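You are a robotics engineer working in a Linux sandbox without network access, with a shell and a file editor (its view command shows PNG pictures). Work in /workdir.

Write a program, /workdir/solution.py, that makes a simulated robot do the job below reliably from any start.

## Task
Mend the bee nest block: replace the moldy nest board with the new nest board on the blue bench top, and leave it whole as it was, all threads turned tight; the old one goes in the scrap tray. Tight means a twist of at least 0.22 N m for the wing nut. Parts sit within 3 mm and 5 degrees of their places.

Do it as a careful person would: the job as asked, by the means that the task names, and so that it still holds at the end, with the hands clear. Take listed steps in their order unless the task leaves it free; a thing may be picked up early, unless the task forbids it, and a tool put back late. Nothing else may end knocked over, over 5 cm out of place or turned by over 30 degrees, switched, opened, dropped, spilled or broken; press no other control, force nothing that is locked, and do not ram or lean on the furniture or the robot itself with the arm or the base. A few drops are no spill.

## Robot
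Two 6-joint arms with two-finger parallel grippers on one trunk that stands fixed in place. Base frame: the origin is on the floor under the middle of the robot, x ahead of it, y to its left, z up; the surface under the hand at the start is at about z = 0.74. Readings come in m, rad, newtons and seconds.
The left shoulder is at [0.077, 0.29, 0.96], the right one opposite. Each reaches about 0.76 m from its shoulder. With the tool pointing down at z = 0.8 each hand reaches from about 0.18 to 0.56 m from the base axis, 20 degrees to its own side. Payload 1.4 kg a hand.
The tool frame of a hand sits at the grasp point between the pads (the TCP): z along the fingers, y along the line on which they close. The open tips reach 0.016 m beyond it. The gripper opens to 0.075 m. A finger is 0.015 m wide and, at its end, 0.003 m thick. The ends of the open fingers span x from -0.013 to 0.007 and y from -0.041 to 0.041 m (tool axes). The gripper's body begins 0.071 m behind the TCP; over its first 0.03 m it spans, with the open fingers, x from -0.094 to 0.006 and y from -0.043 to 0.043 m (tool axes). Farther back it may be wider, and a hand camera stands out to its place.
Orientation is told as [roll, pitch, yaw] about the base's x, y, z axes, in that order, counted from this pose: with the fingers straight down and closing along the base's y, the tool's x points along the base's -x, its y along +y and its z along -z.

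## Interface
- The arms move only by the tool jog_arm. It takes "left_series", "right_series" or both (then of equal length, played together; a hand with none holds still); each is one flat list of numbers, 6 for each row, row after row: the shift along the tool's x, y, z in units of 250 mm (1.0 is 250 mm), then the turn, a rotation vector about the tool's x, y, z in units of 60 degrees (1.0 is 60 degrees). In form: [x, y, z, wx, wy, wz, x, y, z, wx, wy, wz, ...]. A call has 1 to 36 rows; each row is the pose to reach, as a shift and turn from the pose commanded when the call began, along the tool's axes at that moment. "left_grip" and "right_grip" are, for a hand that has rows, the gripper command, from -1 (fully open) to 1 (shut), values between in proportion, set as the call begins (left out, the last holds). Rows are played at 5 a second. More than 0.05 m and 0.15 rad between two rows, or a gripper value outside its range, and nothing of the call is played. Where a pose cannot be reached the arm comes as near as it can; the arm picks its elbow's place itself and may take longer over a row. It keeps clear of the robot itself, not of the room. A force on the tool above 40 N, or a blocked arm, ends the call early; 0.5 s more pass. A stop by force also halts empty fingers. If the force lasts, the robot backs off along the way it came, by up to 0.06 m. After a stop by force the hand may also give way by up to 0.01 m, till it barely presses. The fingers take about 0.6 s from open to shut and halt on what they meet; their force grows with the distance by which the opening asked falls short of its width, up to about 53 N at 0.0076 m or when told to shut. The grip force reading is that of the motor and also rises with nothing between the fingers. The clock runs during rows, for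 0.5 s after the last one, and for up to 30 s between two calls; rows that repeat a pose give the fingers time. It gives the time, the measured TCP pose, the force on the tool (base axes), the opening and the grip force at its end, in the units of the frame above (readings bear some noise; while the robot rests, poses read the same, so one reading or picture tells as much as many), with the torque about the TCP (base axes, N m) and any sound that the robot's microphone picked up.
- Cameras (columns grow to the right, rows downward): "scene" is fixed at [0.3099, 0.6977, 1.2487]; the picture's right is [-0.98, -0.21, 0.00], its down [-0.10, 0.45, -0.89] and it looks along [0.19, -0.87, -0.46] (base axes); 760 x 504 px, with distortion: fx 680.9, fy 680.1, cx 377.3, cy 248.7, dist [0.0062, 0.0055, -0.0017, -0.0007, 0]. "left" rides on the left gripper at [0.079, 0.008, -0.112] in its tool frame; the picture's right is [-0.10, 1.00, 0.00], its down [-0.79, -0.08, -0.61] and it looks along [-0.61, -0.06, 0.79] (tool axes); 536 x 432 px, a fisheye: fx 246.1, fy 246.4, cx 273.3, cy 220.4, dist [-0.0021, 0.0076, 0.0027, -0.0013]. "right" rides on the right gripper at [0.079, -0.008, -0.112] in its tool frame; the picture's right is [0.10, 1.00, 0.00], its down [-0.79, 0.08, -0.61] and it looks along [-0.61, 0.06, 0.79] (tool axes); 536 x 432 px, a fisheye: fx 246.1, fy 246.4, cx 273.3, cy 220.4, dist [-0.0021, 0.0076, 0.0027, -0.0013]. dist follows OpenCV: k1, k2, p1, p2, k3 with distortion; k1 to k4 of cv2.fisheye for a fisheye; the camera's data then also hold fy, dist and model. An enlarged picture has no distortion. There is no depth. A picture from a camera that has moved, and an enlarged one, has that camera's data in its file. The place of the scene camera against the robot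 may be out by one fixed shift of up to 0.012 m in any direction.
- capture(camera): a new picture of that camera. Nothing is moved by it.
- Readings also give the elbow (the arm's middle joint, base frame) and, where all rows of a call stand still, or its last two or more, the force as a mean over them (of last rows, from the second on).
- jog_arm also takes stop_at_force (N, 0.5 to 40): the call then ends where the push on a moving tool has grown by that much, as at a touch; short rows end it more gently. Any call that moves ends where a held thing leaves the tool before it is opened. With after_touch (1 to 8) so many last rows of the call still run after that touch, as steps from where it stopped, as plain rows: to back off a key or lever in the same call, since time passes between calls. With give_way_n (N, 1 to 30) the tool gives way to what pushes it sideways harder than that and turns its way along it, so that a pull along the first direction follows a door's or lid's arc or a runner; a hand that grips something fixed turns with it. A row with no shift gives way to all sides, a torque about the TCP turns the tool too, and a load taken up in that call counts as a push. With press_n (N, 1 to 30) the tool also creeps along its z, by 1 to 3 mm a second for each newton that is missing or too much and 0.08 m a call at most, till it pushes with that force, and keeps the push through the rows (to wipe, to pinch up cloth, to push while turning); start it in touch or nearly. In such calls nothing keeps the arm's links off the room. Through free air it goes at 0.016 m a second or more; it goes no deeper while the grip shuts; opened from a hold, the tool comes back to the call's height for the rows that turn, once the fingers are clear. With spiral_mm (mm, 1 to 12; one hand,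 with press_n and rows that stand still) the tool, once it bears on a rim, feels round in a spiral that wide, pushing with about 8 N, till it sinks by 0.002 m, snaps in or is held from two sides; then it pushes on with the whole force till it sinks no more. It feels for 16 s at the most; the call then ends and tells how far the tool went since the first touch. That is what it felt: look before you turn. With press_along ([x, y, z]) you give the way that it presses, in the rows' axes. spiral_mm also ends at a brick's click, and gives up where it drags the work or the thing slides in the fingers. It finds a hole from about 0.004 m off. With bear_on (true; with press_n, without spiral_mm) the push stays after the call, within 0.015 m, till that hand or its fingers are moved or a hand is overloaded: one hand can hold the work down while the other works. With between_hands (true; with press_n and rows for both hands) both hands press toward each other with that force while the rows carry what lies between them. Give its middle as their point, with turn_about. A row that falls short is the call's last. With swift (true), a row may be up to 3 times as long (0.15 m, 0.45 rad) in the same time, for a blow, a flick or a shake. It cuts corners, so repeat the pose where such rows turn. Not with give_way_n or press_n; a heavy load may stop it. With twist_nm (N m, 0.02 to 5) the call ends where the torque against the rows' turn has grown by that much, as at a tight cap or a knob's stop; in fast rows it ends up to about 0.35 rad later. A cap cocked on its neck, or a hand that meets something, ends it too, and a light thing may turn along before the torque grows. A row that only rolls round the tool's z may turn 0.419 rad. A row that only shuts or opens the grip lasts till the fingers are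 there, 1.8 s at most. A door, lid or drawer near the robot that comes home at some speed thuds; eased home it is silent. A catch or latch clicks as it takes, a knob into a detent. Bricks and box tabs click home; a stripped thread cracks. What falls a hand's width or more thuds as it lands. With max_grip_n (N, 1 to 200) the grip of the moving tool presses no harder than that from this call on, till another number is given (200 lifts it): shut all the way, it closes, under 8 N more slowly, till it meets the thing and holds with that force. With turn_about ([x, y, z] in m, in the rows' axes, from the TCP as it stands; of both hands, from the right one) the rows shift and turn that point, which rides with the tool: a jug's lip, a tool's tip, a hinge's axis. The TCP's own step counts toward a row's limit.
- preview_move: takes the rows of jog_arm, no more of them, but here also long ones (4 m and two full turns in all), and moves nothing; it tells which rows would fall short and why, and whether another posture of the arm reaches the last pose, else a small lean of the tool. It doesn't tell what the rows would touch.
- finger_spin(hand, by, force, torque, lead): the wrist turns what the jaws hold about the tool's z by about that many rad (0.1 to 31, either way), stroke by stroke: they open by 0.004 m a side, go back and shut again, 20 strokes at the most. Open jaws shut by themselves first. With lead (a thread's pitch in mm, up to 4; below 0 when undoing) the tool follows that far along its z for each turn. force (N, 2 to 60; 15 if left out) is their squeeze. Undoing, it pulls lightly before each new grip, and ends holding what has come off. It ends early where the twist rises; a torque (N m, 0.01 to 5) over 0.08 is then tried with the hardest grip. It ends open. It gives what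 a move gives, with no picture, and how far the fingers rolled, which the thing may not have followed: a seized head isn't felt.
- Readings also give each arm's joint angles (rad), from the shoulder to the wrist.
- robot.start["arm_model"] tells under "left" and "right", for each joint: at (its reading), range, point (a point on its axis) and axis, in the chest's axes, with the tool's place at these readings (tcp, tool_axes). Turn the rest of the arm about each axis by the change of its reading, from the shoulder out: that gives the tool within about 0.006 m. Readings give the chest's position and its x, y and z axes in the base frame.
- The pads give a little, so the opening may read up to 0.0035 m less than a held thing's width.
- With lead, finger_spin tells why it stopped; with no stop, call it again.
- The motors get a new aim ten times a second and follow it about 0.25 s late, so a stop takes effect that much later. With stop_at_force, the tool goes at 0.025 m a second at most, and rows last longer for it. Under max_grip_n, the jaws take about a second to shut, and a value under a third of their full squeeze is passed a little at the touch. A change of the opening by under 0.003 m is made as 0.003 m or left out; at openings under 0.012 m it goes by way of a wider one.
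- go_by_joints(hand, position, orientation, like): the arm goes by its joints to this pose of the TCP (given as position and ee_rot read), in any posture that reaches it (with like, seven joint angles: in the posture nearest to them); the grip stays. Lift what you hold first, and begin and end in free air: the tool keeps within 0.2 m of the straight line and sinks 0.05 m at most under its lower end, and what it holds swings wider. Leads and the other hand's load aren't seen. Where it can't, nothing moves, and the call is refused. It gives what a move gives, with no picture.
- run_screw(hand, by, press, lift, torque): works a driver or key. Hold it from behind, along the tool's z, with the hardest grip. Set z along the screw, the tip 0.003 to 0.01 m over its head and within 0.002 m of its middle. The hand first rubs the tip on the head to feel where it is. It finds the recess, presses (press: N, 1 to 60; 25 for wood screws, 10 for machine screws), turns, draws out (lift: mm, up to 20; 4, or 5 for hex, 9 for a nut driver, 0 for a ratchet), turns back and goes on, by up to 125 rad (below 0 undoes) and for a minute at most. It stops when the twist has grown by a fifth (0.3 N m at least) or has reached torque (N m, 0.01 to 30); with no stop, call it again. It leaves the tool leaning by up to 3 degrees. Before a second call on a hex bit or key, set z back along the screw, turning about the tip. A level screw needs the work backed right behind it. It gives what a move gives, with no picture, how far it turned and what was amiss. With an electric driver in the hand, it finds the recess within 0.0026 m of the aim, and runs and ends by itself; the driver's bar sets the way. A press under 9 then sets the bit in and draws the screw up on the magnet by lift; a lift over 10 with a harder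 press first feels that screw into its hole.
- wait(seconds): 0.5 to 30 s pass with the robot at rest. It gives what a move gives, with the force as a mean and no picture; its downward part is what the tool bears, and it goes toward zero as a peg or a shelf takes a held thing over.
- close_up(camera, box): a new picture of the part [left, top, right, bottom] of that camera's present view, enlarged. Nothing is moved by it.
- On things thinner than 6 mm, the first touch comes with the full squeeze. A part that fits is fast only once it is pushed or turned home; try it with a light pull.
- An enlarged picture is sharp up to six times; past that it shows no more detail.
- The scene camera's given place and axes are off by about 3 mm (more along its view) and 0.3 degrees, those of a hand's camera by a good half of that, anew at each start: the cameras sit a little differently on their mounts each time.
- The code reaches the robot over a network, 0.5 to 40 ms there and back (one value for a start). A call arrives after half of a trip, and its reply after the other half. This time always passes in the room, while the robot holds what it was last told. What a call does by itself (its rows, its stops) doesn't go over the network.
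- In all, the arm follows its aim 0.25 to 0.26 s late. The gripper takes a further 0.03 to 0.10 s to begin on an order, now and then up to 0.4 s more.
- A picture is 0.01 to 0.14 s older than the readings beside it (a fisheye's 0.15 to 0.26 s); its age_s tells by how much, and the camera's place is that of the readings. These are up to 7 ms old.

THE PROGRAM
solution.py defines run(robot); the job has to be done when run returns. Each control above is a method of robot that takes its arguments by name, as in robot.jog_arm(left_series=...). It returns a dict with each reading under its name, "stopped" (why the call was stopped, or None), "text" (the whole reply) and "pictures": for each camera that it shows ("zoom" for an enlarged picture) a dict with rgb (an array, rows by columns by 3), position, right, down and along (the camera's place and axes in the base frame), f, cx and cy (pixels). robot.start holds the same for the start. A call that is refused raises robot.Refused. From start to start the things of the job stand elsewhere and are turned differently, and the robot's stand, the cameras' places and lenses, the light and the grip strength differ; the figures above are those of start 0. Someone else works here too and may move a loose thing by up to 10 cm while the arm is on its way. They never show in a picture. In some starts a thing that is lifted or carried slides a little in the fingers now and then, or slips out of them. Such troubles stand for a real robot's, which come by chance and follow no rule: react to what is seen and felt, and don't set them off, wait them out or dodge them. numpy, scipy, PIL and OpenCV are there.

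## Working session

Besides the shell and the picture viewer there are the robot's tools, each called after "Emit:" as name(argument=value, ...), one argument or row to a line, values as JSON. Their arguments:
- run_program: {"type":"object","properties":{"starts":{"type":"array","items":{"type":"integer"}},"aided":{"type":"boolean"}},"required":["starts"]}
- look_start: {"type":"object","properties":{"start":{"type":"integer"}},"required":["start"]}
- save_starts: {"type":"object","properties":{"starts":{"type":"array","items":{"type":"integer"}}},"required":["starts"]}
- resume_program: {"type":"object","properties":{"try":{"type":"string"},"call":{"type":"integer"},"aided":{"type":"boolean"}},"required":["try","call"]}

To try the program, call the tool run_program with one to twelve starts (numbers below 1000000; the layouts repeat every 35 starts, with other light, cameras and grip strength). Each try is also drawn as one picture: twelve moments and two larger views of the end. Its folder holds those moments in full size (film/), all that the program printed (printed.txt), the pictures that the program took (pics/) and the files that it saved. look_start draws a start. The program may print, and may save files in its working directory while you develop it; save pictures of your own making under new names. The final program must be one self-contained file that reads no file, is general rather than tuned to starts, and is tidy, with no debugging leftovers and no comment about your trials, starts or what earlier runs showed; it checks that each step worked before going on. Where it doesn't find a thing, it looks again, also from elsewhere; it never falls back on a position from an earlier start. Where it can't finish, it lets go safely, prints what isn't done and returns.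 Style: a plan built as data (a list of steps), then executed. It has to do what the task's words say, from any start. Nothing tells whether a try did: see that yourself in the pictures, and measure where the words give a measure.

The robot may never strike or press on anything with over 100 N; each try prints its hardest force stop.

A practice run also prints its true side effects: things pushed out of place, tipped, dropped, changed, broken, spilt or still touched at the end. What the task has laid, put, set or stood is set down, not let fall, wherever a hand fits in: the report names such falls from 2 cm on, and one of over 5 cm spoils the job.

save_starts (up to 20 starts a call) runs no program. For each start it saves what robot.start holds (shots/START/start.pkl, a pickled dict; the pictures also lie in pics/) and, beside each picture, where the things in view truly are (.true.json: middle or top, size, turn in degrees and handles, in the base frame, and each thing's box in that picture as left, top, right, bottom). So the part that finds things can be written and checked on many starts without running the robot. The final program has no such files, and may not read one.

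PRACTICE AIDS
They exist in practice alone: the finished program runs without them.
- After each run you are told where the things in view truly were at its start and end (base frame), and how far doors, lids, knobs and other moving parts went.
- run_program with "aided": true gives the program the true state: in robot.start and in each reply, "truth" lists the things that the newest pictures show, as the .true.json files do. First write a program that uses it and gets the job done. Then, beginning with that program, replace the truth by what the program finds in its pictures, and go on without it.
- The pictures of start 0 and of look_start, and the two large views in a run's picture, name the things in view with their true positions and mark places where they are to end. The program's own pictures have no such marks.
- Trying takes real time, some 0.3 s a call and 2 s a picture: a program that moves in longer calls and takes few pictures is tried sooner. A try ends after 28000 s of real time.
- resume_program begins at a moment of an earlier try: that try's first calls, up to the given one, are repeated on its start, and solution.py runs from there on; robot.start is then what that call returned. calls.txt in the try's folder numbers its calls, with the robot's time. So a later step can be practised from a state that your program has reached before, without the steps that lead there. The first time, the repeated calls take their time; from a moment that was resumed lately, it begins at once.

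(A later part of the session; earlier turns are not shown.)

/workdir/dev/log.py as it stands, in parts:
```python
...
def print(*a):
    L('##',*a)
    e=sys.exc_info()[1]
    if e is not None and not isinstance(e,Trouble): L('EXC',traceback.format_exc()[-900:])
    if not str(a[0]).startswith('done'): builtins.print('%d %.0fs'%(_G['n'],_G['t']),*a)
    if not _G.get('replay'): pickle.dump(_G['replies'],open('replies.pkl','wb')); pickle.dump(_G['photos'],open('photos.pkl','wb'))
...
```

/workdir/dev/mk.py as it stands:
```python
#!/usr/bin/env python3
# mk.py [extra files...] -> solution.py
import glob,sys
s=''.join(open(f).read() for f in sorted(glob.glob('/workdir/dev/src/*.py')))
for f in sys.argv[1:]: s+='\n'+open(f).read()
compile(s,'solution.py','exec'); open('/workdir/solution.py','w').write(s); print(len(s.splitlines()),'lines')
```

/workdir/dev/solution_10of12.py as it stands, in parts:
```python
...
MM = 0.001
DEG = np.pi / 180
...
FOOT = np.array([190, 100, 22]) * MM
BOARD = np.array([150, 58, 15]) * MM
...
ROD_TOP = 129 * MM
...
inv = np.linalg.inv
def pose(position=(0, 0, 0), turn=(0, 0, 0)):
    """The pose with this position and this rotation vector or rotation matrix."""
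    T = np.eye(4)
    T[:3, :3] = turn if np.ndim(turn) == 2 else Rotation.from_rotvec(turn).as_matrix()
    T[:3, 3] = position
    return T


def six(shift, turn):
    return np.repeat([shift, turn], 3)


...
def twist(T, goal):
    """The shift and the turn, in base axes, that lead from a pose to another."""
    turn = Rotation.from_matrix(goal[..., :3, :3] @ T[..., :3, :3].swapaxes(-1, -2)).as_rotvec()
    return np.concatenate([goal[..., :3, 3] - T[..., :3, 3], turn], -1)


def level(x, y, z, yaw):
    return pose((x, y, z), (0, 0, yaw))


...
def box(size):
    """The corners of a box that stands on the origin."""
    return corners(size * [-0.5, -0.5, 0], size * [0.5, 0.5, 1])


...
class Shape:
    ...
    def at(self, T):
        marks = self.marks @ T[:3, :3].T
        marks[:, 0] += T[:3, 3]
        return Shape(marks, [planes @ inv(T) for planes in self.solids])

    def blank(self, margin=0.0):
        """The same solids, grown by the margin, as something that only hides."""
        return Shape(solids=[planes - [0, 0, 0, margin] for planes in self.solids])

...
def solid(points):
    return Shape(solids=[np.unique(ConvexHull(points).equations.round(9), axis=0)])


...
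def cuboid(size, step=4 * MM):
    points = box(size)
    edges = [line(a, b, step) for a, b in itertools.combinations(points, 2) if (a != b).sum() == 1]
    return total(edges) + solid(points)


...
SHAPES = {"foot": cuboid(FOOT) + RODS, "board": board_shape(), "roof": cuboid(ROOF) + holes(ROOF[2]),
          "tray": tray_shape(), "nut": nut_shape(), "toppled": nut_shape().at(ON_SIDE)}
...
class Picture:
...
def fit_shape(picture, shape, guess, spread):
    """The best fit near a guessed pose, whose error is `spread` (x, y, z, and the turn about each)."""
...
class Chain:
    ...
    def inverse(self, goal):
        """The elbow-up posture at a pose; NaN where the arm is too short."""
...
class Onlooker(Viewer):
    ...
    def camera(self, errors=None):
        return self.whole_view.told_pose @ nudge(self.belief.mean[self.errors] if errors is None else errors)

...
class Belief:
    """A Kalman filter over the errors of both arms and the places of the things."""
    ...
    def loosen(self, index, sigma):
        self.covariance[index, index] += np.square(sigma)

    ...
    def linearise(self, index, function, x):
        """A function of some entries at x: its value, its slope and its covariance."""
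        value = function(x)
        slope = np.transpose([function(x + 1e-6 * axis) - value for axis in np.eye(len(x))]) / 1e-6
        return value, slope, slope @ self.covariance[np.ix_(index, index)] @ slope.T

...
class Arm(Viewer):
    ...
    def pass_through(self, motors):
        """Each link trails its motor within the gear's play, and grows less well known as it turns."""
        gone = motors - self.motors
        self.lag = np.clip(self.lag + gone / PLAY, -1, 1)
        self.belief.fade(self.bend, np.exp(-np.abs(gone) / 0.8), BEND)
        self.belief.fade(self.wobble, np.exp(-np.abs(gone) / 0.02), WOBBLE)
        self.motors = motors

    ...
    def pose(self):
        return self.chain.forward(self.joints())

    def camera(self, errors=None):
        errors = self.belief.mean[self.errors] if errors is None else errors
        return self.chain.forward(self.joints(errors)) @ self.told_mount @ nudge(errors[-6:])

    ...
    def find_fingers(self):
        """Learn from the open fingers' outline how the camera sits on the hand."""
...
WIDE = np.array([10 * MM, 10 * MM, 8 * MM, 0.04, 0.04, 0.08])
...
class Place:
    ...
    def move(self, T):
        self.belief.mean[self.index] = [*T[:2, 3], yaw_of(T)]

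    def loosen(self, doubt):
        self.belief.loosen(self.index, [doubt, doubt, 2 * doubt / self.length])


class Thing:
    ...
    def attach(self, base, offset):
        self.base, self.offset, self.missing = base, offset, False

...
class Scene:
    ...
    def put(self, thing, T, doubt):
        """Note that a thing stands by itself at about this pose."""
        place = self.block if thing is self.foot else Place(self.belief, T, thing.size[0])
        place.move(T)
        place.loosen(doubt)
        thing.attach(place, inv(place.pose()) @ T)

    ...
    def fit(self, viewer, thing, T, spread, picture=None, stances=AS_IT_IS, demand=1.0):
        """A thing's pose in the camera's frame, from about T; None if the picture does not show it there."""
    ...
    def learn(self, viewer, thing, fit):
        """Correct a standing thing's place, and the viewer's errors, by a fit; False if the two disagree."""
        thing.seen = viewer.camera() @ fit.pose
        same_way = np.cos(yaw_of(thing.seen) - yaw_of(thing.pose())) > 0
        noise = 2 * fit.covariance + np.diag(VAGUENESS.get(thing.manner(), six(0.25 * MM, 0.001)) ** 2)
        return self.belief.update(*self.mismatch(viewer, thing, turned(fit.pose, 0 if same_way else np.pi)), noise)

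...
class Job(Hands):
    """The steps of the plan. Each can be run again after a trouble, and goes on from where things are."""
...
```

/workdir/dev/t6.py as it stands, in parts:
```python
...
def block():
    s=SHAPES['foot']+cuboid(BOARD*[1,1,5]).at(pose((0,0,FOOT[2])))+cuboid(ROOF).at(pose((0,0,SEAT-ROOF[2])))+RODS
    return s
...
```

View /workdir/dev/m.png

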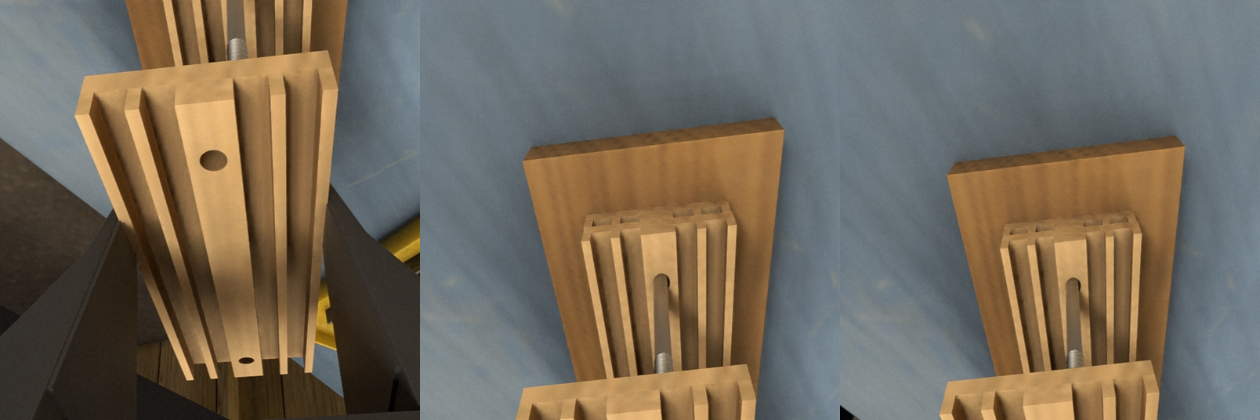

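Emit:
run_program(
  starts=[187,197],
)

```text
start 187: the program ran to its end; ended at 1427 s after 860 calls; force stops 0; side effects: none; picture: runs/032_start187/film.png
truly, at the start (base frame, m): nest board middle [0.455, -0.065, 0.769], turned -30.0 degrees; nest board middle [0.455, -0.065, 0.784], turned -30.0 degrees; nest board middle [0.429, 0.157, 0.747], turned 154.0 degrees; nest board middle [0.455, -0.065, 0.814], turned -30.0 degrees; nest board middle [0.455, -0.065, 0.829], turned -30.0 degrees; roof board middle [0.455, -0.065, 0.845], turned -30.0 degrees; wing nut middle [0.426, -0.115, 0.862], turned -30.0 degrees; wing nut middle [0.484, -0.015, 0.862], turned -30.0 degrees; moldy nest board middle [0.455, -0.065, 0.799], turned -30.0 degrees; scrap tray top [0.407, -0.334, 0.744], turned -70.0 degrees; scrap tray middle [0.407, -0.334, 0.751], turned -70.0 degrees; nest block foot middle [0.455, -0.065, 0.804], turned -30.0 degrees; escape cone middle [0.32, -0.5, 0.766], turned -90.0 degrees; escape cone middle [0.32, -0.57, 0.766], turned -90.0 degrees; short batten middle [0.507, -0.527, 0.749], turned 0.0 degrees
truly, at the end (base frame, m): nest board middle [0.454, -0.064, 0.769], turned -30.0 degrees; nest board middle [0.454, -0.064, 0.784], turned -30.0 degrees; nest board middle [0.455, -0.063, 0.799], turned 150.0 degrees; nest board middle [0.454, -0.064, 0.814], turned -30.0 degrees; nest board middle [0.454, -0.064, 0.829], turned -30.0 degrees; roof board middle [0.454, -0.064, 0.844], turned -30.0 degrees; wing nut middle [0.426, -0.114, 0.862], turned 100.0 degrees; wing nut middle [0.484, -0.014, 0.862], turned 110.0 degrees; moldy nest board middle [0.408, -0.337, 0.751], turned -70.0 degrees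; scrap tray top [0.407, -0.334, 0.744], turned -70.0 degrees; escape cone middle [0.32, -0.5, 0.766], turned -90.0 degrees; escape cone middle [0.32, -0.57, 0.766], turned -90.0 degrees; scrap tray middle [0.407, -0.334, 0.751], turned -70.0 degrees; frame feeder middle [0.55, 0.432, 0.795], turned -90.0 degrees; short batten middle [0.507, -0.527, 0.749], turned 0.0 degrees; short batten middle [0.507, -0.58, 0.749], turned 0.0 degrees
471 769s trying to put the roof on the block: the roof is not where it was
860 1427s The nest block is mended.
860 1427s end real 2097 s

start 197: the program ran to its end; ended at 1478 s after 866 calls; force stops 0; side effects: none; picture: runs/032_start197/film.png
truly, at the start (base frame, m): nest board middle [0.455, -0.065, 0.769], turned -30.0 degrees; nest board middle [0.455, -0.065, 0.784], turned -30.0 degrees; nest board middle [0.525, 0.107, 0.747], turned 106.0 degrees; nest board middle [0.455, -0.065, 0.814], turned -30.0 degrees; nest board middle [0.455, -0.065, 0.829], turned -30.0 degrees; roof board middle [0.455, -0.065, 0.845], turned -30.0 degrees; wing nut middle [0.426, -0.115, 0.862], turned -30.0 degrees; wing nut middle [0.484, -0.015, 0.862], turned -30.0 degrees; moldy nest board middle [0.455, -0.065, 0.799], turned -30.0 degrees; scrap tray top [0.419, -0.304, 0.744], turned -110.0 degrees; scrap tray middle [0.419, -0.304, 0.751], turned -110.0 degrees; nest block foot middle [0.455, -0.065, 0.804], turned -30.0 degrees; escape cone middle [0.32, -0.5, 0.766], turned -90.0 degrees; escape cone middle [0.32, -0.57, 0.766], turned -90.0 degrees; short batten middle [0.507, -0.527, 0.749], turned 0.0 degrees
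truly, at the end (base frame, m): nest board middle [0.455, -0.066, 0.769], turned -30.0 degrees; nest board middle [0.456, -0.066, 0.784], turned -30.0 degrees; nest board middle [0.456, -0.065, 0.799], turned -30.0 degrees; nest board middle [0.456, -0.065, 0.814], turned -30.0 degrees; nest board middle [0.456, -0.065, 0.829], turned -30.0 degrees; roof board middle [0.455, -0.065, 0.844], turned -30.0 degrees; wing nut middle [0.426, -0.116, 0.862], turned 96.0 degrees; wing nut middle [0.485, -0.015, 0.862], turned 108.0 degrees; moldy nest board middle [0.418, -0.307, 0.751], turned -110.0 degrees; scrap tray top [0.418, -0.304, 0.744], turned -110.0 degrees; escape cone middle [0.32, -0.5, 0.766], turned -90.0 degrees; escape cone middle [0.32, -0.57, 0.766], turned -90.0 degrees; mini hive roof middle [0.37, 0.55, 0.755], turned -90.0 degrees; scrap tray middle [0.418, -0.304, 0.751], turned -110.0 degrees; frame feeder middle [0.55, 0.432, 0.795], turned -90.0 degrees; mini frame middle [0.55, 0.477, 0.795], turned -90.0 degrees
468 787s trying to put the roof on the block: the right arm stopped short: stopped in row 7 (right hand): the held thing left the tool; the commanded pose is now the measured one
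866 1478s The nest block is mended.
866 1478s end real 2156 s
```

```bash
cd /workdir/runs; grep -n -A26 "done: put the moldy" 032_start187/log.txt | tail -n 4 >/dev/null; awk '/done: put the moldy/{f=1} /done: put the new/{f=0} f' 032_start187/log.txt | grep -E "fit|learn|transfer|held" | cut -c1-170 | head -n 40; ls 031_start187; cat 031_start187/pics/421_zoom.json; ls 031_start187/pics | grep -v json | awk -F_ '$1>365 && $1<420' | tr '\n' ' '
```

```text
 345  606.7  transfer the new nest board 0.84 left grasp (33.3 -0.0 19.5 | -0.0 t164.0) (400.3 -67.0 792.0 | 60.2 t0.0)
 348  614.4    fit the new nest board l q 0.86 d [  1.    1.9  -1.3  10.1 -10.6  -3.5] sd [0.1 0.1 0.1 4.4 1.4 0.6] 
 348  614.4    learn (429.3 160.3 740.0 | 64.6 t0.0)  
 350  616.2    fit the new nest board l q 0.87 d [-0.3  0.1 -0.   5.5 -3.3 -0.8] sd [0.1 0.  0.1 3.5 1.1 0.5] 
 350  616.2    learn (429.3 159.8 740.0 | 64.6 t0.0)  
 352  618.3    fit the new nest board l q 0.85 d [-0.4  0.3 -0.4  5.5 -0.6 -0.2] sd [0.1 0.  0.1 2.8 0.9 0.5] 
 352  618.3    learn (429.4 159.4 740.0 | 64.6 t0.0)  
 355  621.8    fit the new nest board l q 0.83 d [-0.1  0.2  0.   3.2 -0.8  0.7] sd [0.1 0.  0.1 2.8 1.  0.5] 
 355  621.8   held the new nest board moved [-0.1  0.2  0.   3.2 -0.8  0.7] w 57.3 (428.2 159.6 773.1 | 64.6 t0.5) 
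 357  626.9    fit the new nest board l q 0.84 d [ 0.   0.   0.1  0.7 -0.2 -0.2] sd [0.1 0.  0.1 2.9 1.  0.5] 
 357  626.9   held the new nest board moved [ 0.   0.   0.1  0.7 -0.2 -0.2] w 57.3 (400.4 -64.1 881.2 | 60.3 t0.5) 
 358  626.9    fit the block l q 0.69 d [-4.6 -2.2  2.4 -6.  12.3  2.4] sd [0.1 0.1 0.3 2.  1.8 1.1] 
 358  626.9    learn (399.7 -67.9 740.0 | 60.4 t0.0)  
 365  634.4    fit the new nest board l q 0.84 d [ 0.   0.  -0.  -0.4 -0.2  0.1] sd [0.1 0.  0.1 2.9 1.  0.5] 
 365  634.4   held the new nest board moved [ 0.   0.  -0.  -0.4 -0.2  0.1] w 57.3 (401.1 -69.0 876.0 | 60.4 t0.4) 
 366  634.4    fit the block l q 0.68 d [-0.3 -0.1  1.1 -0.1  8.3  0.6] sd [0.1 0.1 0.3 2.  1.7 1.1] 
 366  634.4    learn (399.7 -67.5 740.0 | 60.4 t0.0)  
 384  656.1    fit the new nest board l q 0.85 d [-0.  -0.   0.  -0.4  1.8 -0.1] sd [0.1 0.  0.1 2.9 1.  0.5] 
 384  656.1   held the new nest board moved [-0.  -0.   0.  -0.4  1.8 -0.1] w 57.3 (400.6 -68.4 874.3 | 60.4 t0.7) 
 385  656.1    fit the block l q 0.68 d [-0.  -1.1  0.2 -1.7  5.1 -0.5] sd [0.1 0.1 0.3 2.  1.8 1.1] 
 385  656.1    learn (400.2 -67.3 740.0 | 60.4 t0.0)  
 399  676.4    fit the block l q 0.72 d [-2.  -0.2  0.8 -4.9 11.2 -2. ] sd [0.1 0.1 0.2 1.4 1.3 0.7] 
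 399  676.4    learn (399.4 -66.6 740.0 | 60.3 t0.0)  
calls.txt
film
film.png
pics
printed.txt
solution.py
{"position": [0.4756, 0.0451, 0.9928], "right": [0.8057, -0.5908, 0.0426], "down": [-0.3841, -0.4666, 0.7967], "along": [-0.4508, -0.6582, -0.6029], "f": 575.1, "cx": 299.1, "cy": 707.5, "age_s": 0.204}370_zoom.png 372_zoom.png 374_zoom.png 383_zoom.png 386_zoom.png 388_zoom.png 390_zoom.png 393_zoom.png 395_zoom.png 396_zoom.png 397_zoom.png 401_right.png 402_zoom.png 404_zoom.png 405_zoom.png 406_zoom.png 411_right.png 412_zoom.png 413_zoom.png 414_zoom.png 415_zoom.png 416_zoom.png 417_zoom.png 418_zoom.png 
```

```bash
cd /workdir/dev && python3 mk.py >/dev/null && cat > t187.py <<'EOF'
import json,sys,numpy as np,cv2
sys.path.insert(0,'/workdir'); from solution import *
np.set_printoptions(precision=1,suppress=True)
def pic(n):
    d=json.load(open(f'/workdir/runs/031_start187/pics/{n}_zoom.json')); d['rgb']=cv2.imread(f'/workdir/runs/031_start187/pics/{n}_zoom.png')[...,::-1]; return Picture(d)
B=level(0.406,-0.067,0.74,61*DEG)
shape=SHAPES['foot']+SHAPES['board'].at(level(0,0,FOOT[2]+BOARD[2],0))+cuboid(BOARD).at(level(0,0,FOOT[2],0))
rng=np.random.default_rng(0)
for n in (396,397,405,406,421,422):
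    p=pic(n); best=None
    held=solid(box(BOARD)).at(level(0,0,ROD_TOP+15*MM,0)).blank(.4*MM)
    for k in range(14):
        G=inv(p.told_pose)@pose((*rng.normal(size=2)*.015,rng.normal()*.008))@B
        f=fit_shape(p,shape+held,G,six(10*MM,0.04))
        if f: f=fit_shape(p,shape+held,f.pose,six(3*MM,0.01))
        if f and (best is None or f.quality>best.quality): best=f
    print(n,'q %.2f'%best.quality,twist(B,p.told_pose@best.pose)*1e3)
EOF
python3 t187.py; for r in 032_start187 032_start197; do grep -c REJECTED /workdir/runs/$r/log.txt; done; grep -l REJECTED /workdir/runs/02*/log.txt /workdir/runs/03*/log.txt | head -n 30; grep -E "fit the block l|fingers" /workdir/runs/032_start187/log.txt | head -n 12 | cut -c1-150
```

```text
396 q 0.55 [ -0.1 -10.1   5.5 -25.   -0.7 -45. ]
397 q 0.57 [ -0.1 -10.1   5.4 -24.7   0.  -45.3]
405 q 0.53 [  0.2 -10.8   5.7 -26.4   0.3 -44.3]
406 q 0.55 [  0.2 -10.8   5.7 -26.7   0.1 -44.5]
421 q 0.54 [  2.   -9.    5.7 -26.   -0.4 -40.4]
422 q 0.57 [  2.   -9.    5.7 -26.2  -0.5 -40.1]
0
0
/workdir/runs/030_start169/log.txt
   6    6.3 fingers left True [0.7 0.3 0.1 0.3 0.6 0.8]
   7    6.3    fit the block l q 0.79 d [  4.    5.1   2.2 -11.8 -17.5  55.4] sd [0.2 0.3 0.3 2.2 2.3 2.8] 
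  12   11.2    fit the block l q 0.75 d [ -11.4   13.3   -5.5    7.4  -10.6 -379.8] sd [0.2 0.4 0.3 3.1 1.5 2.6] 
  16   17.8 fingers right True [-1.5 -0.6  4.2  0.9 -1.  -1.3]
 239  449.0    fit the block l q 0.74 d [-3.1 -4.9  3.8 -4.4 25.5 -7.4] sd [0.1 0.1 0.2 1.2 0.7 0.9] 
 241  451.1    fit the block l q 0.73 d [-0.7 -1.3  0.8 -5.1  3.5  0.8] sd [0.1 0.1 0.2 1.3 0.8 1. ] 
 243  453.1    fit the block l q 0.71 d [-1.3 -0.4  0.3 -4.6  2.7 -1. ] sd [0.1 0.1 0.1 1.3 0.9 1.1] 
 263  483.5    fit the block l q 0.72 d [ 0.  -1.8  2.1 -5.8  8.5  1. ] sd [0.1 0.1 0.2 1.  0.8 0.7] 
 265  485.8    fit the block l q 0.71 d [-1.4 -0.2  1.  -0.4  1.8 -2.7] sd [0.1 0.1 0.1 1.1 0.9 0.7] 
 267  487.9    fit the block l q 0.72 d [-0.5 -0.6  0.5 -0.3  0.9  0. ] sd [0.1 0.1 0.1 1.2 0.9 0.8] 
 288  520.1    fit the block l q 0.80 d [ 0.2 -1.4  2.  -9.6  4.8  5.5] sd [0.1 0.1 0.2 1.1 0.9 0.6] 
 290  522.5    fit the block l q 0.77 d [-2.2 -0.3  1.1 -0.5  3.1 -2.3] sd [0.1 0.1 0.1 1.3 1.  0.7] 
```

```bash
cd /workdir/runs/031_start187/pics; python3 - <<'EOF'
import glob,json,numpy as np,cv2,os
fs=sorted(glob.glob('*.json'),key=lambda f:int(f.split('_')[0]))
for f in fs:
    n=int(f.split('_')[0]); d=json.load(open(f))
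    if n<34 or 365<n<400: print(f,d['position'],d['along'])
ims=[]
for f in fs:
    n=int(f.split('_')[0])
    if (2<n<34 or 380<n<398) and 'zoom' in f:
        im=cv2.resize(cv2.imread(f.replace('json','png')),(200,200)); cv2.putText(im,str(n),(3,16),0,.6,(0,255,255),2); ims.append(im)
while len(ims)%6: ims.append(ims[0]*0)
cv2.imwrite('/workdir/dev/m.png',np.vstack([np.hstack(ims[k:k+6]) for k in range(0,len(ims),6)]))
EOF
```

```text
000_left.json [0.1902, 0.0477, 1.113] [0.6159, -0.0649, -0.7852]
000_scene.json [0.1813, 0.6935, 1.1349] [0.2646, -0.9148, -0.3052]
000_right.json [0.2321, -0.2505, 1.1119] [0.6123, 0.0649, -0.7879]
006_left.json [0.1888, 0.1774, 1.0876] [0.8182, -0.0563, -0.5722]
007_zoom.json [0.1888, 0.1774, 1.0876] [0.8182, -0.0563, -0.5722]
008_zoom.json [0.1888, 0.1774, 1.0876] [0.8182, -0.0562, -0.5722]
009_zoom.json [0.1888, 0.1774, 1.0876] [0.8181, -0.056, -0.5723]
010_zoom.json [0.1887, 0.1775, 1.0875] [0.8181, -0.0559, -0.5724]
013_left.json [0.162, 0.3099, 1.0874] [0.7949, 0.2337, -0.5599]
014_zoom.json [0.162, 0.3099, 1.0874] [0.7948, 0.2338, -0.56]
018_right.json [0.1901, -0.1775, 1.0857] [0.8116, 0.057, -0.5815]
019_zoom.json [0.1901, -0.1775, 1.0857] [0.8116, 0.057, -0.5815]
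020_zoom.json [0.1901, -0.1775, 1.0857] [0.8117, 0.0571, -0.5814]
022_right.json [0.1652, -0.3074, 1.0854] [0.7807, -0.2552, -0.5704]
023_zoom.json [0.1651, -0.3074, 1.0854] [0.7806, -0.2553, -0.5705]
026_right.json [0.1885, -0.1774, 1.0804] [0.8213, 0.0178, -0.5702]
027_zoom.json [0.1885, -0.1774, 1.0804] [0.8213, 0.0181, -0.5701]
028_zoom.json [0.1885, -0.1773, 1.0804] [0.8214, 0.0182, -0.57]
029_zoom.json [0.1885, -0.1773, 1.0804] [0.8214, 0.0182, -0.57]
033_zoom.json [0.1813, 0.6935, 1.1349] [0.2646, -0.9148, -0.3052]
370_zoom.json [0.3609, -0.1626, 1.0115] [0.3088, 0.6243, -0.7176]
372_zoom.json [0.3086, -0.3858, 0.9359] [0.6343, 0.2786, -0.7212]
374_zoom.json [0.3085, -0.3806, 0.9073] [0.6326, 0.2789, -0.7226]
383_zoom.json [0.3085, -0.3806, 0.9071] [0.6383, 0.275, -0.719]
386_zoom.json [0.4983, 0.27, 0.8895] [-0.4144, -0.6735, -0.612]
388_zoom.json [0.4985, 0.2764, 0.87] [-0.4175, -0.6773, -0.6057]
390_zoom.json [0.4985, 0.2721, 0.8487] [-0.4185, -0.6764, -0.6061]
393_zoom.json [0.4997, 0.2737, 0.8817] [-0.4176, -0.677, -0.6061]
395_zoom.json [0.4775, 0.0482, 0.9893] [-0.4597, -0.6458, -0.6096]
396_zoom.json [0.4775, 0.0482, 0.9893] [-0.4597, -0.6458, -0.6096]
397_zoom.json [0.4775, 0.0482, 0.9893] [-0.4597, -0.6458, -0.6096]
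```

View /workdir/dev/m.png

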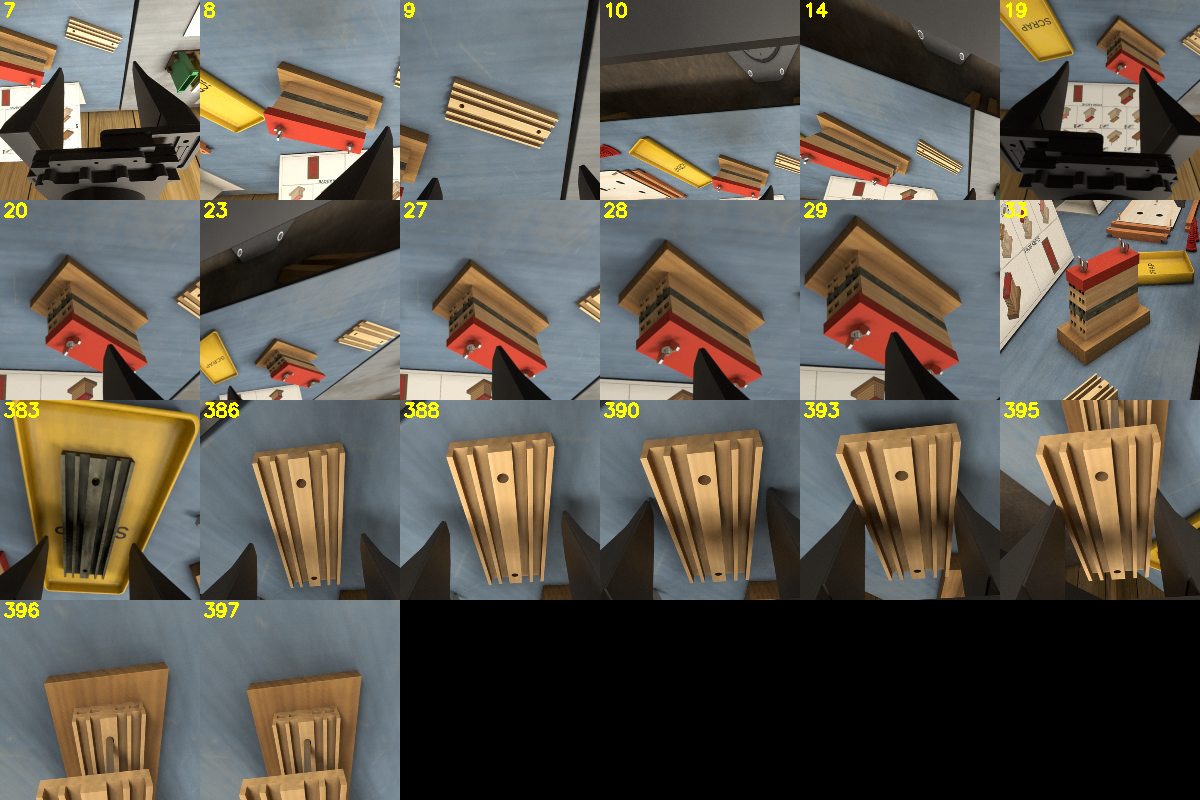

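```bash
cd /workdir/dev && cat > t187.py <<'EOF'
import json,sys,pickle,numpy as np,cv2
sys.path.insert(0,'/workdir'); import solution; from solution import *
np.set_printoptions(precision=1,suppress=True,linewidth=200)
def pic(n):
    d=json.load(open(f'/workdir/runs/031_start187/pics/{n:03d}_zoom.json')); d['rgb']=cv2.imread(f'/workdir/runs/031_start187/pics/{n:03d}_zoom.png')[...,::-1]; return Picture(d)
class R: start=pickle.load(open('/workdir/runs/032_start187/replies.pkl','rb'))[0][2]
job=Job(R()); arm=job.arms[0]; b=job.belief
up=Belief.update
def update(s,index,res,noise):
    miss,slope,spread=s.linearise(index,res,s.mean[index]); print('    miss',miss*1e3,'sd',np.sqrt(np.diag(spread+noise))*1e3,'chi2 %.0f'%(miss@inv(spread+noise)@miss))
    return up(s,index,res,noise)
Belief.update=update
def at(n):
    p=pic(n); arm.pass_through(arm.chain.inverse(p.told_pose@inv(arm.told_mount))); return p
def see(n,thing,spread=WIDE,doubt=0):
    p=at(n); thing.base.loosen(doubt)
    f=job.fit(arm,thing,thing.pose(),spread,p,demand=.3); f=job.fit(arm,thing,arm.camera()@f.pose,spread/3,p,demand=.3)
    print(n,thing.name,'q %.2f'%f.quality); print('   ',job.learn(arm,thing,f),'offsets',b.mean[arm.offsets]*1e3)
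arm.photo=lambda *a,**k:at(7); print(arm.find_fingers())
job.put(job.foot,level(.455,-.065,.74,60*DEG),3*MM)
see(8,job.foot,WIDE*2); job.put(job.new,level(.429,.157,.74,64*DEG),10*MM); see(9,job.new); see(14,job.foot)
d=job.block.pose()[:2,3]-[.455,-.065]; print('frame',d*1e3)
job.block.move(level(.406+d[0],-.067+d[1],.74,61*DEG)); job.block.loosen(2*MM)
for t in job.layers[2:]+job.nuts: t.missing=True
for n in (386,388,390): see(n,job.new,doubt=1*MM)
arm.opening=.0573
p=at(390); job.new.attach(arm,inv(arm.pose())@job.new.pose())
see(396,job.foot,doubt=1*MM); see(397,job.foot,doubt=6*MM); see(405,job.foot,doubt=6*MM)
EOF
python3 t187.py
```

```text
    miss [-0.3  0.8 -0.  -2.   1.1  0.6] sd [2.1 2.1 2.1 5.2 5.5 6.2] chi2 0
True
8 the block q 0.78
    miss [ 4.   2.  -2.7 12.6 16.3 31. ] sd [22.3 23.4 23.7 52.5 30.3 53. ] chi2 1
    True offsets [-15.9   4.5   0.5   9.4 -12.8  13.2]
9 the new nest board q 0.88
    miss [-0.8  1.1 -0.3  7.9  5.4 -1.8] sd [ 10.4  10.6   1.    5.8   8.2 134.1] chi2 3
    True offsets [-16.7   6.1  -0.4  10.1 -14.3  14.1]
14 the block q 0.74
    miss [ -1.9  -5.5   6.1 -10.9   8.    2.4] sd [3.1 3.6 2.  5.9 4.9 6.3] chi2 15
    True offsets [-12.    4.2  -2.4  18.6 -16.5  28.8]
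frame [-1.   0.5]
386 the new nest board q 0.87
    miss [  2.9  -1.7  -0.9  -6.3 -10.    3.8] sd [ 2.3  2.2  1.9 10.5  6.3 14.5] chi2 7
    True offsets [-11.8   7.   -5.3  15.5 -13.3  28. ]
388 the new nest board q 0.87
    miss [ 0.3  0.4 -0.4 -1.6 -2.   1. ] sd [ 1.4  1.4  0.9  7.2  2.9 13.7] chi2 1
    True offsets [-11.4   7.6  -5.7  14.7 -12.9  28.1]
390 the new nest board q 0.86
    miss [ 0.1 -0.   0.2 -1.  -1.3  0.6] sd [ 1.3  1.4  0.8  6.   2.2 13.6] chi2 0
    True offsets [-11.3   7.3  -5.5  14.5 -12.8  28.2]
396 the block q 0.55
    miss [  4.3   1.1  -3.7 -12.  -28.5   4. ] sd [ 3.1  3.3  1.5  6.3  3.6 24.2] chi2 80
    False offsets [-11.3   7.3  -5.5  14.5 -12.8  28.2]
397 the block q 0.57
    miss [  4.3   1.1  -3.7 -12.6 -28.8   3.9] sd [ 6.7  6.8  1.6  6.4  3.8 67.6] chi2 74
    False offsets [-11.3   7.3  -5.5  14.5 -12.8  28.2]
405 the block q 0.52
    miss [  4.    1.4  -3.8 -13.3 -28.2   2.9] sd [ 9.   9.1  1.6  6.3  3.5 92.5] chi2 92
    False offsets [-11.3   7.3  -5.5  14.5 -12.8  28.2]
```

```bash
cd /workdir/dev && ls && wc -l src/*.py && cat src/f_scene.py
```

```text
a.py
an1.py
an2.py
an3.py
an4.py
an5.py
an6.py
an7.py
an8.py
an9.py
c1.py
c2.py
c3.py
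c4.py
c5.py
c6.py
e1.py
e2.py
e3.py
e4.py
e5.py
e6.py
ed.py
err.pkl
kin.py
lib.py
log.py
m.png
m0.png
m12.png
m24.png
mk.py
mm.py
mont.py
n1.py
n2.py
n3.py
p1.py
plot.py
q1.py
q2.py
q3.py
r1.py
r2.py
r3.py
r4.py
r5.py
r6.py
r7.py
rep.py
scene_tiles.png
solution_10of12.py
solution_12of12.py
solution_35of36.py
src
src_bak1
src_bak2
src_bak3
src_bak4
src_bak5
src_bak6
t1.py
t187.py
t2.py
t3.py
t4.py
t5.py
t6.py
t_scene.py
tab.py
v.png
vis0.py
x1.py
x2.py
x3.py
x4.py
x5.py
x6.py
x7.py
xlib.py
  275 src/a_geom.py
  144 src/b_vision.py
  108 src/c_chain.py
  252 src/d_arm.py
  115 src/e_bench.py
  320 src/f_scene.py
  210 src/g_plan.py
  392 src/h_hands.py
  263 src/i_job.py
 2079 total


# ---------------------------------------------------------------- the things, and looking at them

QUALITY = {"foot": 0.55, "board": 0.56, "roof": 0.56, "tray": 0.56, "nut": 0.45, "toppled": 0.42}
LENIENT, CONVINCING = 0.66, 0.6
VAGUENESS = {"nut": np.array([0.3, 0.3, 5, 100, 100, 30]) * MM, "toppled": np.array([1, 1, 3, 300, 400, 60]) * MM,
             "tray": six(4 * MM, 0.02), "askew": np.array([1, 1, 4, 40, 40, 10]) * MM}
LEEWAY = {"nut": (0, 0, 0.25), "toppled": (0.15, 0.25, 0.15), "askew": (0.03, 0.02, 0.01)}
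WIDE = np.array([10 * MM, 10 * MM, 8 * MM, 0.04, 0.04, 0.08])
AS_IT_IS = [np.eye(4)]
ANY_TURN = [level(0, 0, 0, yaw * DEG) for yaw in range(0, 180, 20)]
SLIGHT_TURNS = [level(0, 0, 0, yaw * DEG) for yaw in (0, -10, 10)]
LEANING = [pose((0, 0, 10 * MM), np.array(tilt) * way * DEG) for tilt in ((14, 0, 0), (28, 0, 0), (0, 10, 0))
           for way in (-1, 1)]


class Place:
    """Where on the bench something of this length stands: x, y and yaw, as entries of the belief."""

    def __init__(self, belief, T, length=FOOT[0]):
        self.belief, self.length = belief, length
        self.index = belief.add(np.zeros(3), np.zeros(3))
        self.move(T)

    def pose(self, entries=None):
        x, y, yaw = self.belief.mean[self.index] if entries is None else entries
        return level(x, y, BENCH_Z, yaw)

    def move(self, T):
        self.belief.mean[self.index] = [*T[:2, 3], yaw_of(T)]

    def loosen(self, doubt):
        self.belief.loosen(self.index, [doubt, doubt, 2 * doubt / self.length])


class Thing:
    """A thing at an offset from its base, which is a place or the arm that holds it.

    `seat` is its pose in the whole block and `seen` the pose in which it showed last; `missing` tells that it
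    has yet to be seen where it is thought to be. A nut that lies on its side is of the kind "toppled".
    """

    def __init__(self, name, kind, seat=None):
        self.name, self.kind, self.seat, self.hue = name, kind, seat, HUES.get(kind)
        self.base, self.offset, self.missing, self.seen = None, np.eye(4), True, None

    @property
    def size(self):
        return SIZES[self.kind]

    def manner(self):
        """Its kind, or that it rests at a slant."""
        return "askew" if tilt_of(self.offset) > 1 * DEG else self.kind

    def pose(self):
        return self.base.pose() @ self.offset

    def corners(self):
        return carry(self.pose(), box(self.size))

    def attach(self, base, offset):
        self.base, self.offset, self.missing = base, offset, False

    def is_under(self, points):
        return (np.abs(carry(inv(self.pose()), points)[:, :2]) < self.size[:2] / 2).all()


class Scene:
    """The things of the job, and what the cameras tell of them."""

    def __init__(self, robot):
        self.belief = Belief()
        self.arms = [Arm(robot, side, self.belief) for side in ("left", "right")]
        self.onlooker = Onlooker(robot, self.belief)
        self.block = Place(self.belief, np.eye(4))
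        self.foot = Thing("the block", "foot", np.eye(4))
        self.layers = [Thing(f"nest board {k + 1}", "board", level(0, 0, FOOT[2] + k * BOARD[2], 0))
                       for k in range(BOARD_COUNT)]
        self.layers.append(Thing("the roof", "roof", level(0, 0, SEAT - ROOF[2], 0)))
        self.nuts = [Thing(f"wing nut {k + 1}", "nut", level(x, 0, SEAT, 90 * DEG))
                     for k, x in enumerate((ROD_X, -ROD_X))]
        self.new, self.tray = Thing("the new nest board", "board"), Thing("the scrap tray", "tray")
        self.things = [self.foot, *self.layers, *self.nuts, self.new, self.tray]
        for part in (self.foot, *self.layers, *self.nuts):
            part.attach(self.block, part.seat)
        self.foot.missing, self.map = True, None

    def known(self):
        return [thing for thing in self.things if not thing.missing]

    def lost(self):
        return [thing for thing in self.things if thing.missing]

    def standing(self):
        return [thing for thing in self.known() if isinstance(thing.base, Place)]

    def held(self, arm):
        return next((thing for thing in self.things if thing.base is arm), None)

    def stack(self):
        """The layers that are on the rods, from the bottom up."""
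        layers = [thing for thing in self.known() if thing.base is self.block and thing.kind in ("board", "roof")]
        return sorted(layers, key=lambda layer: layer.offset[2, 3])

    def height_of(self, part):
        return part.pose()[2, 3] - BENCH_Z

    def fallen(self, part, T):
        """The pose in which a part rests straight below a pose."""
        floors = [other.pose()[2, 3] + (TRAY_FLOOR if other is self.tray else other.size[2])
                  for other in self.standing()
                  if other is not part and other not in self.nuts and other.is_under(T[None, :3, 3])]
        return level(*T[:2, 3], max(floors, default=BENCH_Z), yaw_of(T))

    def put(self, thing, T, doubt):
        """Note that a thing stands by itself at about this pose."""
        place = self.block if thing is self.foot else Place(self.belief, T, thing.size[0])
        place.move(T)
        place.loosen(doubt)
        thing.attach(place, inv(place.pose()) @ T)

    def is_over_rods(self, part):
        return np.linalg.norm((inv(self.block.pose()) @ part.pose() - part.seat)[:2, 3]) < 10 * MM

    def lose(self, part):
        """Note that a part has left the fingers, and is to be looked for below them."""
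        if self.is_over_rods(part) and part.kind != "toppled":
            part.attach(self.block, inv(self.block.pose()) @ part.pose())
        else:
            self.put(part, self.fallen(part, part.pose()), 10 * MM)
        part.missing = True

    def shape_of(self, thing):
        """A thing's shape, and the things that this shape stands for."""
        shape, stack = SHAPES[thing.kind], self.stack() if thing is self.foot else []
        if stack:
            shape += SHAPES[stack[-1].kind].at(stack[-1].offset)
        if len(stack) > 1:
            shape += cuboid(BOARD * [1, 1, len(stack) - 1]).at(stack[0].seat)
        return shape, [thing, *stack]

    def fit(self, viewer, thing, T, spread, picture=None, stances=AS_IT_IS, demand=1.0):
        """A thing's pose in the camera's frame, from about T; None if the picture does not show it there."""
        shape, members = self.shape_of(thing)
        others = [BULK[other.kind].at(other.pose()) for other in self.known()
                  if other not in members and not (other.base is self.block and self.foot.missing)]
        hands = [hand_shape(arm.opening).at(arm.pose()) for arm in self.arms]
        cover = total(others).blank(0.4 * MM) + total(hands).blank(0.8 * MM)
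        if picture is None:
            points = (shape.at(T) + cover).seen_from(viewer.camera()[:3, 3])[:, 0]
            if viewer.sees(points).sum() < FEWEST_MARKS:
                return None
            picture = viewer.photo(np.vstack([points + 2 * spread[:3] * way for way in (-1, 1)]))
        fits = [fit_shape(picture, shape + cover.at(inv(G)), inv(viewer.camera()) @ G, spread) for G in T @ stances]
        best = max(filter(None, fits), key=lambda fit: fit.quality, default=None)
        return best if best and best.quality > demand * QUALITY[thing.kind] else None

    def mismatch(self, viewer, thing, seen):
        """The entries of the belief that decide where a standing thing shows, and how they miss the pose seen."""
        return (np.append(viewer.errors, thing.base.index),
                lambda x: as_six(inv(viewer.camera(x[:-3]) @ seen) @ thing.base.pose(x[-3:]) @ thing.offset))

    def learn(self, viewer, thing, fit):
        """Correct a standing thing's place, and the viewer's errors, by a fit; False if the two disagree."""
        thing.seen = viewer.camera() @ fit.pose
        same_way = np.cos(yaw_of(thing.seen) - yaw_of(thing.pose())) > 0
        noise = 2 * fit.covariance + np.diag(VAGUENESS.get(thing.manner(), six(0.25 * MM, 0.001)) ** 2)
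        return self.belief.update(*self.mismatch(viewer, thing, turned(fit.pose, 0 if same_way else np.pi)), noise)

    def locate(self, viewer, thing, doubt, picture=None, demand=1.0):
        """Look for a standing thing near its known place, from which it may have moved by `doubt`."""
        thing.base.loosen(doubt)
        index, miss = self.mismatch(viewer, thing, inv(viewer.camera()) @ thing.pose())
        _, _, covariance = self.belief.linearise(index, miss, self.belief.mean[index])
        spread = np.minimum(np.sqrt(np.diag(covariance)) + six(0.6 * MM, 0.002), WIDE)
        spread[3:] = np.maximum(spread[3:], LEEWAY.get(thing.manner(), 0))
        fit = self.fit(viewer, thing, thing.pose(), spread, picture, demand=demand)
        return fit is not None and self.learn(viewer, thing, fit)

    def look(self, arm, thing, doubt=1 * MM, picture=None):
        if not (self.locate(arm, thing, doubt, picture) or self.locate(arm, thing, 6 * MM, demand=LENIENT)):
            thing.missing = True
            raise Trouble(f"{thing.name} is not where it was")

    def likely_poses(self, thing, view):
        """Where a view suggests that a thing stands, and where it was last thought to be."""
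        others = [other for other in self.standing() if other not in (thing, self.tray)
                  and not (other.base is self.block and (thing is self.foot or self.foot.missing))]
        cover = total(solid(other.corners()) for other in others).blank(4 * MM)
        faces = [(thing, 0)]
        if thing is self.foot:
            faces = [(top, top.offset[2, 3]) for top in self.stack()[-1:]] + faces
        elif thing.base and self.height_of(thing) > 10 * MM:
            faces.append((thing, self.fallen(thing, thing.pose())[2, 3] - BENCH_Z))
        near = thing.pose() if self.map else None
        poses = [view.candidates(face.size, face.hue, floor + face.size[2] / 2, cover, near) for face, floor in faces]
        if self.map:
            poses = [[T for T in some if distance(T, near) < 0.25 and self.map.gap(T[None, :3, 3]) > 0]
                     for some in poses]
        poses = [T for some in poses for T in some[:3]]
        if self.map or not thing.missing:
            poses.insert(0 if self.map else 1, thing.pose())
        return poses if thing in (self.foot, self.tray) else [self.fallen(thing, T) for T in poses]

    def spot(self, arm, thing, view):
        """Look for a standing thing all over a view; a part may have fallen, and lie on its side or at a slant."""
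        ways = [(thing.kind, SLIGHT_TURNS, WIDE)]
        if thing in self.nuts:
            ways = [("nut", ANY_TURN, np.array([4, 4, 2, 10, 10, 150]) * MM),
                    ("toppled", both_ways(np.array(ANY_TURN)), np.array([4, 4, 2, 150, 250, 150]) * MM)]
        elif self.map and thing.kind in ("board", "roof"):
            ways.append((thing.kind, LEANING, WIDE * [1, 1, 1, 2, 1.5, 1]))
        doubtful = []
        for T, (kind, stances, spread) in itertools.product(self.likely_poses(thing, view), ways):
            thing.kind = kind
            fit = self.fit(arm, thing, T, spread, stances=stances)
            if fit and fit.quality < CONVINCING:
                doubtful.append((fit, kind, T[2, 3]))
            elif fit and self.adopt(arm, thing, fit, kind, T[2, 3]):
                return True
        return any(self.adopt(arm, thing, *find) for find in sorted(doubtful, key=lambda find: -find[0].quality))

    def adopt(self, arm, thing, fit, kind, floor):
        """Take it that a fit shows a thing that rests at this height, unless the two disagree."""
        before, thing.kind = (thing.base, thing.offset, thing.missing), kind
        if thing.missing:
            found = arm.camera() @ fit.pose
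            if thing.base and thing.kind != "toppled" and np.cos(yaw_of(found) - yaw_of(thing.pose())) < 0:
                found = turned(found, np.pi)
            askew = self.map and thing.kind in ("board", "roof") and tilt_of(found) > 4 * DEG
            self.put(thing, found if askew else level(*found[:2, 3], floor, yaw_of(found)), 50 * MM)
        if self.learn(arm, thing, fit):
            arm.calibrated |= thing is self.foot
            return True
        if thing is self.foot:
            self.belief.loosen(arm.offsets, np.full(6, 0.01))
        thing.base, thing.offset, thing.missing = before
        return False

    def spot_on_rods(self, arm, part):
        """Look for a part that was lost over the rods, at every height at which it can have stayed."""
        top, nut = [self.foot, *self.stack()][-1], part in self.nuts
        if nut:
            part.kind = "nut"
        lowest, yaw = top.offset[2, 3] + top.size[2], yaw_of(part.offset)
        spread = np.array([1.5 * MM, 1.5 * MM, 3 * MM, 0.01, 0.02, 0.15 if nut else 0.01])
        for height in np.arange(lowest, ROD_TOP + 5 * MM, 9 * MM):
            T = self.block.pose() @ level(part.seat[0, 3], 0, height, yaw)
            fit = self.fit(arm, part, T, spread, stances=ANY_TURN if nut else AS_IT_IS)
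            found = fit and inv(self.block.pose()) @ arm.camera() @ fit.pose
            if fit and found[2, 3] > lowest - 4 * MM:
                height = found[2, 3] if found[2, 3] > lowest + 3 * MM else lowest
                part.attach(self.block, level(part.seat[0, 3], 0, height, yaw_of(found)))
                return True
        return False

    def look_round(self, arm):
        """Look for the block and for all that is missing; gives the picture and the motors' angles."""
        shot = arm.photo(), arm.motors
        if not arm.fingers_found:
            arm.fingers_found = arm.find_fingers()
        self.spot(arm, self.foot, arm.view(*shot))
        for thing in self.lost():
            if thing is not self.foot and not (thing.base is self.block and self.spot_on_rods(arm, thing)):
                self.spot(arm, thing, arm.view(*shot))
        return shot

    def in_fingers(self, part):
        return abs(part.base.opening - part.size[1]) < 5 * MM

    def check_grip(self, part):
        if not self.in_fingers(part):
            raise Trouble(f"{part.name} is not in the fingers")

    def gauge_held(self, part):
        """Measure how a part sits in the fingers."""
        self.check_grip(part)
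        if part.kind == "toppled":
            return
        arm = part.base
        close = np.array([2.5 * MM, 0.6 * MM, 2 * MM, 0.012, 0.04, 0.15 if part.kind == "nut" else 0.01])
        fit = (self.fit(arm, part, part.pose(), close)
               or self.fit(arm, part, part.pose(), close * [4, 1, 3, 1, 5, 2], demand=LENIENT))
        if fit is None:
            raise Trouble(f"cannot make out {part.name} in the fingers")
        part.offset = inv(arm.pose()) @ arm.camera() @ fit.pose

    def gauge_nut(self, arm, nut, search=False):
        """Measure the block, and the turn and the height of a nut on its rod."""
        picture = arm.photo(carry(nut.pose(), corners((-0.04, -0.04, -0.005), (0.04, 0.04, 0.02))))
        self.look(arm, self.foot, picture=picture)
        spread = np.array([0.5 * MM, 0.5 * MM, 1.5 * MM, 0.003, 0.003, 0.15])
        fit = (not search and self.fit(arm, nut, nut.pose(), spread, picture)
               or self.fit(arm, nut, nut.pose(), spread, picture, ANY_TURN, LENIENT))
        if fit is None:
            nut.missing = True
            raise Trouble(f"cannot make out {nut.name} on its rod")
        found = inv(self.block.pose()) @ arm.camera() @ fit.pose
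        nut.offset = level(nut.seat[0, 3], 0, found[2, 3], yaw_of(found))

    def shades(self, arm):
        """How bright the side of each nest board in the block is."""
        picture = arm.photo(carry(self.block.pose(), box(np.append(ROOF[:2], SEAT))))
        seen = inv(arm.camera()) @ self.block.pose()
        side = np.sign(inv(seen)[1, 3]) * BOARD[1] / 2
        face = lattice(np.linspace(-0.06, 0.06, 30), [side], np.linspace(4, 11, 4) * MM).reshape(-1, 3)
        pixels = [picture.project(carry(seen @ board.seat, face)) for board in self.layers[:-1]]
        return np.median(tones(picture.colours(np.array(pixels))).sum(2), axis=1)

    def clearance(self, points, ignore=None):
        """How far points are from all that stands on the bench, but for what stands at one place."""
        gaps = [gap_to_box(points, np.eye(4), ROBOT_STAND)] + ([self.map.gap(points)] if self.map else [])
        gaps += [np.linalg.norm(points[..., :2] - arm.chain.points[0, :2], axis=-1) - 0.07 for arm in self.arms]
        for thing in self.things:
            if isinstance(thing.base, Place) and not (ignore and distance(thing.base.pose(), ignore.pose()) < 25 * MM):
                gaps.append(gap_to_box(points, thing.pose(), thing.size))
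                if thing is self.foot:
                    gaps.append(gap_to_box(points, thing.pose(), np.array([2 * ROD_X + 8 * MM, 20 * MM, ROD_TOP])))
        return np.min(gaps, 0)
```

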